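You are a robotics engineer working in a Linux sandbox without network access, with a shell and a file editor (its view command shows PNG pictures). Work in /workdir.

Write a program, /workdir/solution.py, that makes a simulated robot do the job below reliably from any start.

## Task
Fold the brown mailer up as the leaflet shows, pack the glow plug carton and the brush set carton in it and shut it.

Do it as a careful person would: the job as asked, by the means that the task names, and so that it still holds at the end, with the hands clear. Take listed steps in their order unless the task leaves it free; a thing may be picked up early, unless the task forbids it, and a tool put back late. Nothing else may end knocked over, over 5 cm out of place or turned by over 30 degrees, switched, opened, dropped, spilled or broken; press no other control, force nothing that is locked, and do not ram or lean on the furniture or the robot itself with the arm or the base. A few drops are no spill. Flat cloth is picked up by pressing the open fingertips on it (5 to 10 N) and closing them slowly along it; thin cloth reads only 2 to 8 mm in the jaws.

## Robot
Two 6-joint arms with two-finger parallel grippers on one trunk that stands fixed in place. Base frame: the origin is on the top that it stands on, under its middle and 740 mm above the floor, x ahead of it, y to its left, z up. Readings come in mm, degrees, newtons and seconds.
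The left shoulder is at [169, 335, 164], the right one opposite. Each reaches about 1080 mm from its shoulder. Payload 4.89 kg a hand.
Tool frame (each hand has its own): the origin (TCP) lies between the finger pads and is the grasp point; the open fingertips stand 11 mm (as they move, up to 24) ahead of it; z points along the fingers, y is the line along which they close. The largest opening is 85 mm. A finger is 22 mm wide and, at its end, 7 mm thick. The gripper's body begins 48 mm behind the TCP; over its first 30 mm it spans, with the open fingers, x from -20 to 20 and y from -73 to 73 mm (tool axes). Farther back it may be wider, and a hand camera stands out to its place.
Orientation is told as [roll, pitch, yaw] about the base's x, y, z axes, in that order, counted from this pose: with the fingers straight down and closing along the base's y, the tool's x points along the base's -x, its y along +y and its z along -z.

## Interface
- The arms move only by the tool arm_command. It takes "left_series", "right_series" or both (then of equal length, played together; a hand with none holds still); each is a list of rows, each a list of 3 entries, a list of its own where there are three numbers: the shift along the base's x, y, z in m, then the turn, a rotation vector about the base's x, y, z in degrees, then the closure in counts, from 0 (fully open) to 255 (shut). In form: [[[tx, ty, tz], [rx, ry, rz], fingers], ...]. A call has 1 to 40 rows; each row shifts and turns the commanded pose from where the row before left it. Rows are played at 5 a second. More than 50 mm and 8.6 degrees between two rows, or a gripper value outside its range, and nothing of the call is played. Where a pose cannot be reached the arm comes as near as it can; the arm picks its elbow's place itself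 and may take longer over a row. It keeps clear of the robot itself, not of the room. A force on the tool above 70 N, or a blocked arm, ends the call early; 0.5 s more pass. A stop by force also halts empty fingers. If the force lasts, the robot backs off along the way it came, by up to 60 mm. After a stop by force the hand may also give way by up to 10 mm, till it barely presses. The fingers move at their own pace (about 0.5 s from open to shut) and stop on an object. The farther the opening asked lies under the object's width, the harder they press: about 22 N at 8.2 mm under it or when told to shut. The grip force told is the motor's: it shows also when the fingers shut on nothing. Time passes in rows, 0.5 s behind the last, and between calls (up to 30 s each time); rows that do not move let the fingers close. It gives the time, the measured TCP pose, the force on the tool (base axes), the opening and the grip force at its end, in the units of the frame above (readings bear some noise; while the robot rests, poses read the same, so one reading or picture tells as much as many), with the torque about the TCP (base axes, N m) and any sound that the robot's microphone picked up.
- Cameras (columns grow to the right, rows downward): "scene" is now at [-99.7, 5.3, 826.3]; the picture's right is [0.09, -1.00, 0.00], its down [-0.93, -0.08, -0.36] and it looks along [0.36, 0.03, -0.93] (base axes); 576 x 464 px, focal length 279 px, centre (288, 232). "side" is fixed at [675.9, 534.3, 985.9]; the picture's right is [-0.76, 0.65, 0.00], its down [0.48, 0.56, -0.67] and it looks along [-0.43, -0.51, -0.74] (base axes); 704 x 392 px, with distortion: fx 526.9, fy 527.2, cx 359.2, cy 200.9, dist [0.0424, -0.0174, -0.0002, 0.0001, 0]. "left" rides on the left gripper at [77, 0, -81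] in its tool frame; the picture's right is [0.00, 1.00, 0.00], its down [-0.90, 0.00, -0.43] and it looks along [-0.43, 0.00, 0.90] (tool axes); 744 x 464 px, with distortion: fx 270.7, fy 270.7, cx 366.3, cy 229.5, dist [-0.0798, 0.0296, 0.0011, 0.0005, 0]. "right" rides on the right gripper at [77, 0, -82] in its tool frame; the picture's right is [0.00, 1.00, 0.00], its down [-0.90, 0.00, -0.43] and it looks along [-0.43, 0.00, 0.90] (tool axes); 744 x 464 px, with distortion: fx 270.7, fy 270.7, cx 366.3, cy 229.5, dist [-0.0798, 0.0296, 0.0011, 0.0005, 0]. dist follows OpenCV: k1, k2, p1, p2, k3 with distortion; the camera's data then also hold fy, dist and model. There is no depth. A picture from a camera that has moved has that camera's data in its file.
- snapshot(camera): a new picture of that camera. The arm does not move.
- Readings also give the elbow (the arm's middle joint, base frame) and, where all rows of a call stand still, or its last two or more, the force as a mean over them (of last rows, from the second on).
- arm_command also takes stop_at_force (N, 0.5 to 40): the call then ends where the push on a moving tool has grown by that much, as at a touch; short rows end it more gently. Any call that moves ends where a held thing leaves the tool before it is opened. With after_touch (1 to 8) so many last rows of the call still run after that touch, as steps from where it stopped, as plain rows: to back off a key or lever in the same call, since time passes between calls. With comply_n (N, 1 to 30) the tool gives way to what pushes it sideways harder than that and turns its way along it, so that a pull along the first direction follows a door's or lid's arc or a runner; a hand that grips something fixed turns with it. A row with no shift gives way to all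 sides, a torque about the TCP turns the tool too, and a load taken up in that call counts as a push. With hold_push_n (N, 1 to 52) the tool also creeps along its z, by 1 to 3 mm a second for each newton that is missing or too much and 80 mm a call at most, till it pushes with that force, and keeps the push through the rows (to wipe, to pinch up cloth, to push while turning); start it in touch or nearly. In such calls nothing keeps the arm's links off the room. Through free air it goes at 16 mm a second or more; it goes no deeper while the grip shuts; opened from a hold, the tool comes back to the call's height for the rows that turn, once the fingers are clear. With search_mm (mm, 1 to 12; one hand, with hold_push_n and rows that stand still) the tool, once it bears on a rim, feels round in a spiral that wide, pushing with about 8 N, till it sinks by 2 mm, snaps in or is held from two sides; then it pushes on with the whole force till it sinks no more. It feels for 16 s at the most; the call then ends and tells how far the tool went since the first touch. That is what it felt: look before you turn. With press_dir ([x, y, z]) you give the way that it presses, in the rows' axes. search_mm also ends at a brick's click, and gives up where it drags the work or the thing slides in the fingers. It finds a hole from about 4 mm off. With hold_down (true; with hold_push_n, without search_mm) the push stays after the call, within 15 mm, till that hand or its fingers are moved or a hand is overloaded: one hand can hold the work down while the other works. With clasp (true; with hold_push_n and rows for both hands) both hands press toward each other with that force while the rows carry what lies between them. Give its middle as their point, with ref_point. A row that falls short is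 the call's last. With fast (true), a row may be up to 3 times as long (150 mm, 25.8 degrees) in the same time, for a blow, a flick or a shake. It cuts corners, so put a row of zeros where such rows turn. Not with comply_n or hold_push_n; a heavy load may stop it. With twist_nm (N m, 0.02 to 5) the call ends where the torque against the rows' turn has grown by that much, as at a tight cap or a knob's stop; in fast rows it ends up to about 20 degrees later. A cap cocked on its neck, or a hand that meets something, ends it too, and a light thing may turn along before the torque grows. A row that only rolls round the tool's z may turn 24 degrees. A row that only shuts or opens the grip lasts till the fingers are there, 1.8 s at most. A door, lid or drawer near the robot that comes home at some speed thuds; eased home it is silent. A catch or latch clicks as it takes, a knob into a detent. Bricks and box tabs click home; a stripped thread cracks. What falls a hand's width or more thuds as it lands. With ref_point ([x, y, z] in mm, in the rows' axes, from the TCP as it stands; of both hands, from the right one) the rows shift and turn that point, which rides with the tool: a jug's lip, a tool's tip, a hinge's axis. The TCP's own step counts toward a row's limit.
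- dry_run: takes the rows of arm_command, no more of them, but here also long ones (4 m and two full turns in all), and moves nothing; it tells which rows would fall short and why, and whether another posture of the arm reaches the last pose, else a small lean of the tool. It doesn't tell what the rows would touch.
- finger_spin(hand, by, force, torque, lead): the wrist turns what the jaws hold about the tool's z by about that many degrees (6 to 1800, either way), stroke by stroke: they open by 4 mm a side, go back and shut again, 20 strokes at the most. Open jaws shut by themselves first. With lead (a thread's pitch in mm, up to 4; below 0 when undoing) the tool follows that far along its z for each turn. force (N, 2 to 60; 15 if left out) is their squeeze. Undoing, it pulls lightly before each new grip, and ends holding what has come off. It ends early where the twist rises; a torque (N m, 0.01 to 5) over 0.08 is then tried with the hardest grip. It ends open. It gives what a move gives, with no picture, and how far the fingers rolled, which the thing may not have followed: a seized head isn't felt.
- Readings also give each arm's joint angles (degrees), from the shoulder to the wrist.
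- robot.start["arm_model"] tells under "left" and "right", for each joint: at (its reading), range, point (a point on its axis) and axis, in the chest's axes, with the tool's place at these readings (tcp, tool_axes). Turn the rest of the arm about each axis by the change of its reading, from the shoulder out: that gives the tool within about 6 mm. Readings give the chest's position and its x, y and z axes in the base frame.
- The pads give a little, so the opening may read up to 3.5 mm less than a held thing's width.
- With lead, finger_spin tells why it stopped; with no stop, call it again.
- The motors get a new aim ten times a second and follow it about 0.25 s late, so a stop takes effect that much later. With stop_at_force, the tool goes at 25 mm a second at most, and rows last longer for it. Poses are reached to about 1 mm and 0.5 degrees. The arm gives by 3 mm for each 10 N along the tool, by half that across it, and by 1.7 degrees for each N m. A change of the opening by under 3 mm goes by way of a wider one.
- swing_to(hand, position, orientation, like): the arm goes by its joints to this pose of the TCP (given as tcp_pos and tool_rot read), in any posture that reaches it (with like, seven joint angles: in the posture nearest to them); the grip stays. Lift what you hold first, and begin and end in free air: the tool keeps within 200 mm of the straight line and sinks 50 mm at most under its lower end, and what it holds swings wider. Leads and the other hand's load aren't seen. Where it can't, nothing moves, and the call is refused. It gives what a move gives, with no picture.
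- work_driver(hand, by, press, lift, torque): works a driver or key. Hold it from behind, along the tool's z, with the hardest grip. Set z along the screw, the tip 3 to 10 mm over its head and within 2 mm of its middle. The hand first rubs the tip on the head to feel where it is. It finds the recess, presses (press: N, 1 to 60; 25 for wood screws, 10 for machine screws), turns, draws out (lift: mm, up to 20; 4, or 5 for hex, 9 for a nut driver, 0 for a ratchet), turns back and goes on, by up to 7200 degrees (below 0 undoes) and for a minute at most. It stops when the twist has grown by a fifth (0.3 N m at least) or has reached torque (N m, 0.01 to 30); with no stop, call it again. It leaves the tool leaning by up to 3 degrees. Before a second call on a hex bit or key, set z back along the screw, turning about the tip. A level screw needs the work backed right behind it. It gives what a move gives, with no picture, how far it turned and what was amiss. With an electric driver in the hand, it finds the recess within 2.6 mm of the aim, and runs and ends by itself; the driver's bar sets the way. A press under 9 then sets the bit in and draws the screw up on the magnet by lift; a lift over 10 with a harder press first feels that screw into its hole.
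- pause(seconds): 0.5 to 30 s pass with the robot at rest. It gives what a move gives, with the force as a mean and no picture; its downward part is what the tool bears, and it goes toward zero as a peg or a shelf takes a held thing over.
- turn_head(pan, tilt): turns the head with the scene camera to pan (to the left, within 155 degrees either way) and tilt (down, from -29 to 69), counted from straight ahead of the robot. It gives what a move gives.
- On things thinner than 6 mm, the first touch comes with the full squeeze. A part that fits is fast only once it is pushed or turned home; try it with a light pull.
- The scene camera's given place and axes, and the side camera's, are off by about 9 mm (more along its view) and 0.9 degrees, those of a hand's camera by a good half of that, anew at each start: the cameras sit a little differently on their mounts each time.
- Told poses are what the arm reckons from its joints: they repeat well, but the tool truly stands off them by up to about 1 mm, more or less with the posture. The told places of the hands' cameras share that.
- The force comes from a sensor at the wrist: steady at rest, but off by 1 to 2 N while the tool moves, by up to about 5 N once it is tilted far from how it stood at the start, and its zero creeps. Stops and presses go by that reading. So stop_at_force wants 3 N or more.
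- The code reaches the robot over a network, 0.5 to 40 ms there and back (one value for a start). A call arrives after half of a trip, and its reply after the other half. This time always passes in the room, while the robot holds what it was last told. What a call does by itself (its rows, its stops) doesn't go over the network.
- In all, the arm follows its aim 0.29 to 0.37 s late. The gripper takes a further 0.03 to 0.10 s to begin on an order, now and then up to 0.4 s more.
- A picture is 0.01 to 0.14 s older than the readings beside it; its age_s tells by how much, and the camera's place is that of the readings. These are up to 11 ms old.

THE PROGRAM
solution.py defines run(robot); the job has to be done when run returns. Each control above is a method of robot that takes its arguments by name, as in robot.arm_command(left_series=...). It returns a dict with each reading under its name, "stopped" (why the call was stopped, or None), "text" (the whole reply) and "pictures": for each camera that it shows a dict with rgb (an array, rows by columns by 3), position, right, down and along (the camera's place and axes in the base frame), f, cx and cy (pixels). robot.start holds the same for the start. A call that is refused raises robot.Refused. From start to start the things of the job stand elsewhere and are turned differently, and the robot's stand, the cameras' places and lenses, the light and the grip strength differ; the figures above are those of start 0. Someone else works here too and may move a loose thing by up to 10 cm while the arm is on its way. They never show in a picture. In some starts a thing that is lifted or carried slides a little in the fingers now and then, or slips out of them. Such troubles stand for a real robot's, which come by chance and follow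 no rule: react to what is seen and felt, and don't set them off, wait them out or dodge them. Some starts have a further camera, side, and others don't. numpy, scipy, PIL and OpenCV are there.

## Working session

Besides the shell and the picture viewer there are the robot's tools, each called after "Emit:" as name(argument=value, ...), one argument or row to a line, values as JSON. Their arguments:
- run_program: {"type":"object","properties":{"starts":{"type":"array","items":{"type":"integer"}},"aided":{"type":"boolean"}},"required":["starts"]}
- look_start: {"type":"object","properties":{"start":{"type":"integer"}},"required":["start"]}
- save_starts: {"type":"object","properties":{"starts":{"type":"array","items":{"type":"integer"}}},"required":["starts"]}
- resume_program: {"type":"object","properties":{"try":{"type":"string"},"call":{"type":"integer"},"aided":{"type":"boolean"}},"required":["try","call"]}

Start 0 reads:
time: 0.0
left_tcp_pos: [412.2, 654.9, 330.4]
left_tool_rot: [-0.1, 0.0, 0.2]
left_force: [0.0, 0.0, 0.0]
left_moment: [0.0, 0.0, 0.0]
left_gripper_width: 85.2
left_finger_force: 0.0
left_joint angles: [-52.2, -12.3, 0.0, 103.3, 90.9, 89.9, -52.0]
left_elbow: [9.9, 343.8, 579.0]
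right_tcp_pos: [549.2, -115.3, 336.4]
right_tool_rot: [0.0, 0.0, 0.0]
right_force: [0.0, 0.0, 0.0]
right_moment: [0.0, 0.0, 0.0]
right_gripper_width: 85.2
right_finger_force: 0.0
right_joint angles: [18.5, 9.3, 0.0, 81.5, 90.8, 90.0, 18.4]
right_elbow: [123.0, -392.1, 583.0]
chest position: [-0.1, -0.0, 164.0]
chest axes: [[1.0, 0.0, 0.0], [0.0, 1.0, 0.0], [0.0, 0.0, 1.0]]
head pan, tilt: [5.0, 68.8]
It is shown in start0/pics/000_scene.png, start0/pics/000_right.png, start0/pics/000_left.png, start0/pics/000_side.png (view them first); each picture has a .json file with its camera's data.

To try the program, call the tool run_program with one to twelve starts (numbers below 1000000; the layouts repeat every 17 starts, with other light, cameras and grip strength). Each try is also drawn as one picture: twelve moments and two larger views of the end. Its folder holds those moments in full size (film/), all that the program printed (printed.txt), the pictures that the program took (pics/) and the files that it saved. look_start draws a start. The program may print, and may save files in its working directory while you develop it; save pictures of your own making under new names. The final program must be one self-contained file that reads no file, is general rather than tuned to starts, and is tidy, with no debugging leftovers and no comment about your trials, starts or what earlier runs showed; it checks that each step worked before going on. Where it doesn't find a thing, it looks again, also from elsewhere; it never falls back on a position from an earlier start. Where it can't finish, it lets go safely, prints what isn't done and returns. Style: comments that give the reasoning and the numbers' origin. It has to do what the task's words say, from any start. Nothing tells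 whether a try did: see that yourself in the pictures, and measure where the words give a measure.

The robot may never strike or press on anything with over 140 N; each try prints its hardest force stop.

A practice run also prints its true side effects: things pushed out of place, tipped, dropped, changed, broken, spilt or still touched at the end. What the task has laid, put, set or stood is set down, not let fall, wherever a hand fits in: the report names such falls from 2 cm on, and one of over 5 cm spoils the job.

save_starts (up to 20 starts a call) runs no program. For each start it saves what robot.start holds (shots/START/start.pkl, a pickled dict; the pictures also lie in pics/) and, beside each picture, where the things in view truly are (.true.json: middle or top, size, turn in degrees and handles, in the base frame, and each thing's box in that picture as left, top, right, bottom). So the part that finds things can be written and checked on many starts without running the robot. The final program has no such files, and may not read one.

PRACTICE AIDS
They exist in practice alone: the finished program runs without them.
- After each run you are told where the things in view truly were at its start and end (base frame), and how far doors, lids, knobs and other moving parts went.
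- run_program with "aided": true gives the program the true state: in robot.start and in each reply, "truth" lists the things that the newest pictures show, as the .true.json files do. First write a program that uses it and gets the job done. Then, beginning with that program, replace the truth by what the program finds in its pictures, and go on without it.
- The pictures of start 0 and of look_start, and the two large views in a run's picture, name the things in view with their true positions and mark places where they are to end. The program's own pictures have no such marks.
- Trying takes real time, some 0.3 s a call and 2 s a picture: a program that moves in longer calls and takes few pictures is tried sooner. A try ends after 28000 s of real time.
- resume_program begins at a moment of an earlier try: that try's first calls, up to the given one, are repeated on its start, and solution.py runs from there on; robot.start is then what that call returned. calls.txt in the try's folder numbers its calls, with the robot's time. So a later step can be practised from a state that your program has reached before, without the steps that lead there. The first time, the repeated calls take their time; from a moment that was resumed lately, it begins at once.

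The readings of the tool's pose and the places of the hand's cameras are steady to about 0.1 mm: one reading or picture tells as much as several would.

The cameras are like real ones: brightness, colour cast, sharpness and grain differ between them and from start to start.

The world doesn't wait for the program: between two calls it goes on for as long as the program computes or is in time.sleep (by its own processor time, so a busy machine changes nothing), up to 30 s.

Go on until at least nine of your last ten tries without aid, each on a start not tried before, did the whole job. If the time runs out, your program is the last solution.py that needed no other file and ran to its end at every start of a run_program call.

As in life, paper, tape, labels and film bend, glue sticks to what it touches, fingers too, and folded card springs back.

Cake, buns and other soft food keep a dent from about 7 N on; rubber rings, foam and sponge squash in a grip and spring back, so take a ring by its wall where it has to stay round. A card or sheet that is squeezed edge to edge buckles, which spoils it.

```bash
cd /workdir; ls -laR . | head -60; nproc; free -g; python3 -c "import cv2, scipy, numpy; print(cv2.__version__, scipy.__version__, numpy.__version__)"; pip list 2>/dev/null
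```

```text
.:
total 16
drwxr-xr-x  4 agent agent 4096 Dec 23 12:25 .
drwxr-xr-x 22 root  root  4096 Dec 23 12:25 ..
drwxr-xr-x  2 agent agent 4096 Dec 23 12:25 pics
drwxr-xr-x  3 agent agent 4096 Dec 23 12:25 start0

./pics:
total 8
drwxr-xr-x 2 agent agent 4096 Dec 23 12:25 .
drwxr-xr-x 4 agent agent 4096 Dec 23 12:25 ..

./start0:
total 12
drwxr-xr-x 3 agent agent 4096 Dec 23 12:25 .
drwxr-xr-x 4 agent agent 4096 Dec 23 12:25 ..
drwxr-xr-x 2 agent agent 4096 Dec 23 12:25 pics

./start0/pics:
total 1664
drwxr-xr-x 2 agent agent   4096 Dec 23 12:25 .
drwxr-xr-x 3 agent agent   4096 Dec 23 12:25 ..
-rw-r--r-- 1 agent agent    268 Jan  1  1970 000_left.json
-rw-r--r-- 1 agent agent 345647 Jan  1  1970 000_left.png
-rw-r--r-- 1 agent agent    271 Jan  1  1970 000_right.json
-rw-r--r-- 1 agent agent 483601 Jan  1  1970 000_right.png
-rw-r--r-- 1 agent agent    191 Jan  1  1970 000_scene.json
-rw-r--r-- 1 agent agent 424987 Jan  1  1970 000_scene.png
-rw-r--r-- 1 agent agent    274 Jan  1  1970 000_side.json
-rw-r--r-- 1 agent agent 415539 Jan  1  1970 000_side.png
2
               total        used        free      shared  buff/cache   available
Mem:               3           0           3           0           0           3
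Swap:              0           0           0
4.12.0 1.16.1 2.3.5
```

View /workdir/start0/pics/000_scene.png

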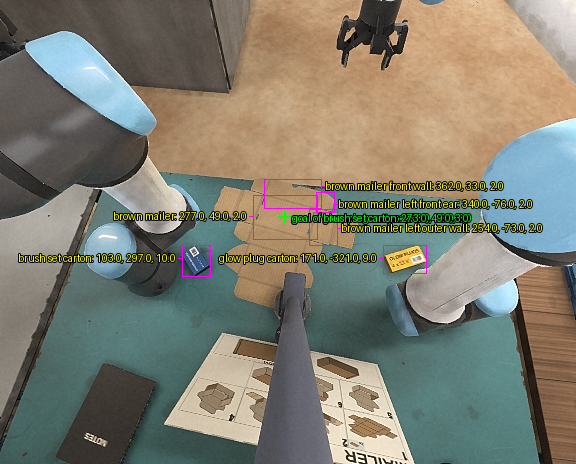

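View /workdir/start0/pics/000_right.png

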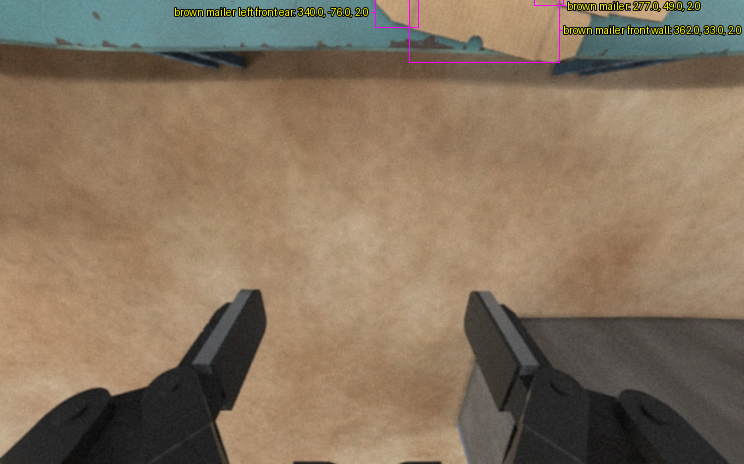

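View /workdir/start0/pics/000_left.png

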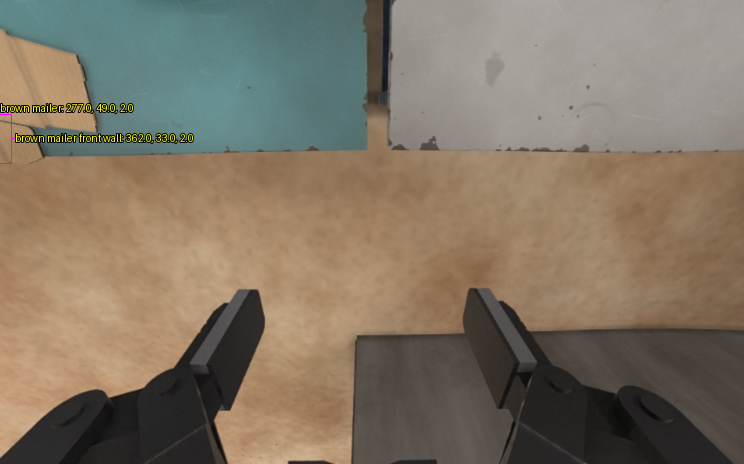

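View /workdir/start0/pics/000_side.png

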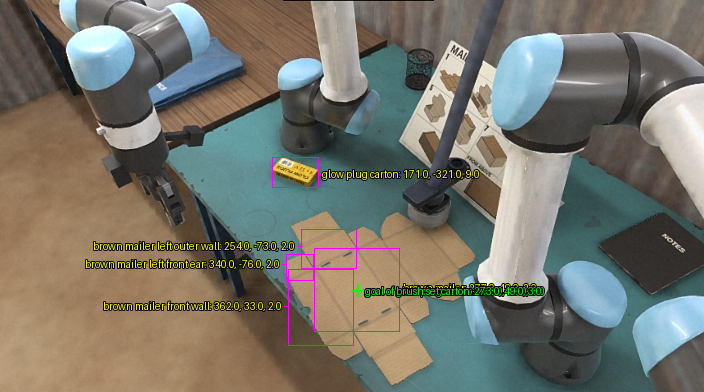

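Emit:
save_starts(
  starts=[0,1,2,3,4,5,6,7,8,9,10,11,12,13,14,15,16],
)

```text
shots/0: start.pkl, pics/000_scene.true.json, pics/000_right.true.json, pics/000_left.true.json, pics/000_side.true.json
shots/1: start.pkl, pics/000_scene.true.json, pics/000_right.true.json, pics/000_left.true.json, pics/000_side.true.json
shots/2: start.pkl, pics/000_scene.true.json, pics/000_right.true.json, pics/000_left.true.json, pics/000_side.true.json
shots/3: start.pkl, pics/000_scene.true.json, pics/000_right.true.json, pics/000_left.true.json, pics/000_side.true.json
shots/4: start.pkl, pics/000_scene.true.json, pics/000_right.true.json, pics/000_left.true.json, pics/000_side.true.json
shots/5: start.pkl, pics/000_scene.true.json, pics/000_right.true.json, pics/000_left.true.json, pics/000_side.true.json
shots/6: start.pkl, pics/000_scene.true.json, pics/000_right.true.json, pics/000_left.true.json, pics/000_side.true.json
shots/7: start.pkl, pics/000_scene.true.json, pics/000_right.true.json, pics/000_left.true.json, pics/000_side.true.json
shots/8: start.pkl, pics/000_scene.true.json, pics/000_right.true.json, pics/000_left.true.json, pics/000_side.true.json
shots/9: start.pkl, pics/000_scene.true.json, pics/000_right.true.json, pics/000_left.true.json, pics/000_side.true.json
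shots/10: start.pkl, pics/000_scene.true.json, pics/000_right.true.json, pics/000_left.true.json, pics/000_side.true.json
shots/11: start.pkl, pics/000_scene.true.json, pics/000_right.true.json, pics/000_left.true.json, pics/000_side.true.json
shots/12: start.pkl, pics/000_scene.true.json, pics/000_right.true.json, pics/000_left.true.json, pics/000_side.true.json
shots/13: start.pkl, pics/000_scene.true.json, pics/000_right.true.json, pics/000_left.true.json, pics/000_side.true.json
shots/14: start.pkl, pics/000_scene.true.json, pics/000_right.true.json, pics/000_left.true.json, pics/000_side.true.json
shots/15: start.pkl, pics/000_scene.true.json, pics/000_right.true.json, pics/000_left.true.json, pics/000_side.true.json
shots/16: start.pkl, pics/000_scene.true.json, pics/000_right.true.json, pics/000_left.true.json, pics/000_side.true.json
```

```bash
cd /workdir; cat start0/pics/*.json; ls -R shots | head -40
```

```text
{"position": [335.1, 655.2, 412.6], "right": [-0.0029, 1.0, -0.0], "down": [0.9032, 0.0027, 0.4292], "along": [0.4292, 0.0012, -0.9032], "f": 270.7, "cx": 366.3, "cy": 229.5, "fy": 270.7, "dist": [-0.0798, 0.0296, 0.0011, 0.0005, 0], "model": "radial", "age_s": 0.026}{"position": [471.1, -115.9, 417.7], "right": [0.0002, 1.0, 0.0021], "down": [0.9037, -0.0011, 0.4283], "along": [0.4283, 0.0019, -0.9037], "f": 270.7, "cx": 366.3, "cy": 229.5, "fy": 270.7, "dist": [-0.0798, 0.0296, 0.0011, 0.0005, 0], "model": "radial", "age_s": 0.023}{"position": [-99.7, 5.3, 826.3], "right": [0.0868, -0.9962, 0.0], "down": [-0.9285, -0.0809, -0.3624], "along": [0.361, 0.0315, -0.932], "f": 279.2, "cx": 288.0, "cy": 232.0, "age_s": 0.046}{"position": [675.9, 534.3, 985.9], "right": [-0.7639, 0.6453, 0.0], "down": [0.4772, 0.5649, -0.6731], "along": [-0.4344, -0.5142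, -0.7395], "f": 526.9, "cx": 359.2, "cy": 200.9, "fy": 527.2, "dist": [0.0424, -0.0174, -0.0002, 0.0001, 0], "model": "radial", "age_s": 0.081}shots:
0
1
10
11
12
13
14
15
16
2
3
4
5
6
7
8
9

shots/0:
pics
start.pkl

shots/0/pics:
000_left.json
000_left.png
000_left.true.json
000_right.json
000_right.png
000_right.true.json
000_scene.json
000_scene.png
000_scene.true.json
000_side.json
000_side.png
000_side.true.json

shots/1:
pics
start.pkl
```

```bash
cd /workdir; cat shots/0/pics/000_scene.true.json; echo; cat shots/0/pics/000_side.true.json; echo; python3 -c "
import pickle
d=pickle.load(open('shots/0/start.pkl','rb'))
for k,v in d.items():
    if k=='pictures':
        for c,p in v.items(): print(c,{a:b for a,b in p.items() if a!='rgb'})
    else: print(k,v)
"
```

```text
{"time_s": 0.0, "things": [{"name": "brown mailer", "centre": [277.0, 49.0, 2.0], "size": [181.0, 108.0, 3.0], "yaw": 80.0, "tilt": 0, "foot_top_z": [0.0, 3.0], "box": [253, 195, 317, 239]}, {"name": "glow plug carton", "centre": [171.0, -321.0, 9.0], "size": [110.0, 52.0, 18.0], "yaw": -67.0, "tilt": 0, "foot_top_z": [0.0, 18.0], "box": [383, 245, 426, 273]}, {"name": "brown mailer inside", "top": [273.0, 49.0, 3.0], "size": [137.0, 81.0], "yaw": 80.0}, {"name": "brush set carton", "centre": [103.0, 297.0, 10.0], "size": [78.0, 48.0, 19.0], "yaw": 42.0, "tilt": 0, "foot_top_z": [0.0, 19.0], "box": [182, 245, 210, 276]}, {"name": "brown mailer left front ear", "centre": [340.0, -76.0, 2.0], "handles": [[333.0, -93.0, 2.0]], "moves": "turns", "axis": [-0.98, 0.18, 0.0], "pivot": [347.0, -53.0, 2.0], "now": -0.0, "shut_open": [90.0, 0.0], "box": [316, 192, 334, 212]}, {"name": "brown mailer front wall", "centre": [362.0, 33.0, 2.0], "moves": "turns", "axis": [-0.18, -0.98, 0.0], "pivot": [330.0, 39.0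, 2.0], "now": 0.0, "shut_open": [90.0, 0.0], "box": [264, 179, 321, 208]}, {"name": "brown mailer left outer wall", "centre": [254.0, -73.0, 2.0], "moves": "turns", "axis": [-0.98, 0.18, 0.0], "pivot": [260.0, -41.0, 2.0], "now": -0.0, "shut_open": [90.0, 0.0], "box": [309, 209, 337, 245]}]}
{"time_s": 0.0, "things": [{"name": "brown mailer", "centre": [277.0, 49.0, 2.0], "size": [181.0, 108.0, 3.0], "yaw": 80.0, "tilt": 0, "foot_top_z": [0.0, 3.0], "box": [314, 248, 399, 331]}, {"name": "glow plug carton", "centre": [171.0, -321.0, 9.0], "size": [110.0, 52.0, 18.0], "yaw": -67.0, "tilt": 0, "foot_top_z": [0.0, 18.0], "box": [272, 157, 318, 187]}, {"name": "brown mailer inside", "top": [273.0, 49.0, 3.0], "size": [137.0, 81.0], "yaw": 80.0}, {"name": "brush set carton", "centre": [103.0, 297.0, 10.0], "size": [78.0, 48.0, 19.0], "yaw": 42.0, "tilt": 0, "foot_top_z": [0.0, 19.0]}, {"name": "brown mailer left front ear", "centre": [340.0, -76.0, 2.0], "handles": [[333.0, -93.0, 2.0]], "moves": "turns", "axis": [-0.98, 0.18, 0.0], "pivot": [347.0, -53.0, 2.0], "now": -0.0, "shut_open": [90.0, 0.0], "box": [286, 254, 313, 280]}, {"name": "brown mailer front wall", "centre": [362.0, 33.0, 2.0], "moves": "turns", "axis": [-0.18, -0.98, 0.0], "pivot": [330.0, 39.0, 2.0], "now": 0.0, "shut_open": [90.0, 0.0], "box": [288, 269, 353, 345]}, {"name": "brown mailer left outer wall", "centre": [254.0, -73.0, 2.0], "moves": "turns", "axis": [-0.98, 0.18, 0.0], "pivot": [260.0, -41.0, 2.0], "now": -0.0, "shut_open": [90.0, 0.0], "box": [301, 229, 356, 268]}]}
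stopped None
text time: 0.0
left_tcp_pos: [412.2, 654.9, 330.4]
left_tool_rot: [-0.1, 0.0, 0.2]
left_force: [0.0, 0.0, 0.0]
left_moment: [0.0, 0.0, 0.0]
left_gripper_width: 85.2
left_finger_force: 0.0
left_joint angles: [-52.2, -12.3, 0.0, 103.3, 90.9, 89.9, -52.0]
left_elbow: [9.9, 343.8, 579.0]
right_tcp_pos: [549.2, -115.3, 336.4]
right_tool_rot: [0.0, 0.0, 0.0]
right_force: [0.0, 0.0, 0.0]
right_moment: [0.0, 0.0, 0.0]
right_gripper_width: 85.2
right_finger_force: 0.0
right_joint angles: [18.5, 9.3, 0.0, 81.5, 90.8, 90.0, 18.4]
right_elbow: [123.0, -392.1, 583.0]
chest position: [-0.1, -0.0, 164.0]
chest axes: [[1.0, 0.0, 0.0], [0.0, 1.0, 0.0], [0.0, 0.0, 1.0]]
head pan, tilt: [5.0, 68.8]
time 0.0
left_tcp_pos [412.2, 654.9, 330.4]
left_tool_rot [-0.1, 0.0, 0.2]
left_force [0.0, 0.0, 0.0]
left_moment [0.0, 0.0, 0.0]
left_gripper_width 85.2
left_finger_force 0.0
left_joint angles [-52.2, -12.3, 0.0, 103.3, 90.9, 89.9, -52.0]
left_elbow [9.9, 343.8, 579.0]
right_tcp_pos [549.2, -115.3, 336.4]
right_tool_rot [0.0, 0.0, 0.0]
right_force [0.0, 0.0, 0.0]
right_moment [0.0, 0.0, 0.0]
right_gripper_width 85.2
right_finger_force 0.0
right_joint angles [18.5, 9.3, 0.0, 81.5, 90.8, 90.0, 18.4]
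right_elbow [123.0, -392.1, 583.0]
chest position [-0.1, -0.0, 164.0]
chest axes [[1.0, 0.0, 0.0], [0.0, 1.0, 0.0], [0.0, 0.0, 1.0]]
head pan, tilt [5.0, 68.8]
scene {'position': array([-99.7,   5.3, 826.3]), 'right': array([ 0.0868, -0.9962,  0.    ]), 'down': array([-0.9285, -0.0809, -0.3624]), 'along': array([ 0.361 ,  0.0315, -0.932 ]), 'f': 279.2, 'cx': 288.0, 'cy': 232.0, 'age_s': 0.046}
right {'position': array([ 471.1, -115.9,  417.7]), 'right': array([2.0e-04, 1.0e+00, 2.1e-03]), 'down': array([ 0.9037, -0.0011,  0.4283]), 'along': array([ 0.4283,  0.0019, -0.9037]), 'f': 270.7, 'cx': 366.3, 'cy': 229.5, 'fy': 270.7, 'dist': array([-0.0798,  0.0296,  0.0011,  0.0005,  0.    ]), 'model': 'radial', 'age_s': 0.023}
left {'position': array([335.1, 655.2, 412.6]), 'right': array([-0.0029,  1.    , -0.    ]), 'down': array([0.9032, 0.0027, 0.4292]), 'along': array([ 0.4292,  0.0012, -0.9032]), 'f': 270.7, 'cx': 366.3, 'cy': 229.5, 'fy': 270.7, 'dist': array([-0.0798,  0.0296,  0.0011,  0.0005,  0.    ]), 'model': 'radial', 'age_s': 0.026}
side {'position': array([675.9, 534.3, 985.9]), 'right': array([-0.7639,  0.6453,  0.    ]), 'down': array([ 0.4772,  0.5649, -0.6731]), 'along': array([-0.4344, -0.5142, -0.7395]), 'f': 526.9, 'cx': 359.2, 'cy': 200.9, 'fy': 527.2, 'dist': array([ 0.0424, -0.0174, -0.0002,  0.0001,  0.    ]), 'model': 'radial', 'age_s': 0.081}
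arm_model {'left': {'at': [-52.23, -12.27, 0.0, 103.26, 90.95, 89.9, -52.02], 'range': [[-170.0, 170.0], [-95.0, 112.0], [0.0, 0.0], [2.0, 164.0], [-66.0, 273.0], [-170.0, 170.0], [-175.0, 175.0]], 'point': [[60.0, 420.0, 0.0], [169.1, 335.5, 0.0], [169.1, 335.5, 0.0], [10.2, 344.3, 415.3], [250.3, 654.1, 408.5], [350.7, 576.3, 408.5], [412.0, 655.2, 308.5]], 'axis': [[0.0, 0.0, -1.0], [-0.7904, 0.6125, 0.0], [0.0, 0.0, 0.0], [-0.7904, 0.6125, 0.0], [0.7904, -0.6125, 0.0], [0.6125, 0.7904, -0.0008], [-0.0008, 0.0016, 1.0]], 'slides': [False, False, False, False, False, False, False], 'tcp': [412.1, 655.0, 166.4], 'tool_axes': [[-1.0, -0.0036, -0.0008], [-0.0036, 1.0, -0.0016], [0.0008, -0.0016, -1.0]]}, 'right': {'at': [18.46, 9.26, 0.0, 81.5, 90.75, 89.96, 18.42], 'range': [[-170.0, 170.0], [-95.0, 112.0], [0.0, 0.0], [2.0, 164.0], [-66.0, 273.0], [-170.0, 170.0], [-175.0, 175.0]], 'point': [[60.0, -420.0, 0.0], [16.3, -289.1, 0.0], [16.3, -289.1, 0.0], [122.7, -391.7, 419.5], [494.5, -267.6, 414.3], [454.2, -147.1, 414.3], [549.0, -115.4, 314.2]], 'axis': [[0.0, 0.0, 1.0], [-0.3167, 0.9485, 0.0], [0.0, 0.0, 0.0], [-0.3167, 0.9485, 0.0], [0.3167, -0.9485, 0.0], [-0.9485, -0.3167, 0.0002], [-0.0004, 0.0005, -1.0]], 'slides': [False, False, False, False, False, False, False], 'tcp': [549.0, -115.3, 172.2], 'tool_axes': [[-1.0, -0.0007, 0.0004], [-0.0007, 1.0, 0.0005], [-0.0004, 0.0005, -1.0]]}}
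```

```bash
cd /workdir; python3 -c "
from PIL import Image
ims=[Image.open(f'shots/{i}/pics/000_scene.png') for i in range(17)]
print([im.size for im in ims])
W=Image.new('RGB',(576*3,464*3))
for i in range(9): W.paste(ims[i].resize((576,464)),((i%3)*576,(i//3)*464))
W.save('pics/m0.png')
W=Image.new('RGB',(576*3,464*3))
for i in range(8): W.paste(ims[9+i].resize((576,464)),((i%3)*576,(i//3)*464))
W.save('pics/m1.png')
"
```

```text
[(576, 464), (576, 464), (576, 464), (576, 464), (576, 464), (576, 464), (576, 464), (576, 464), (576, 464), (576, 464), (576, 464), (576, 464), (576, 464), (576, 464), (576, 464), (576, 464), (576, 464)]
```

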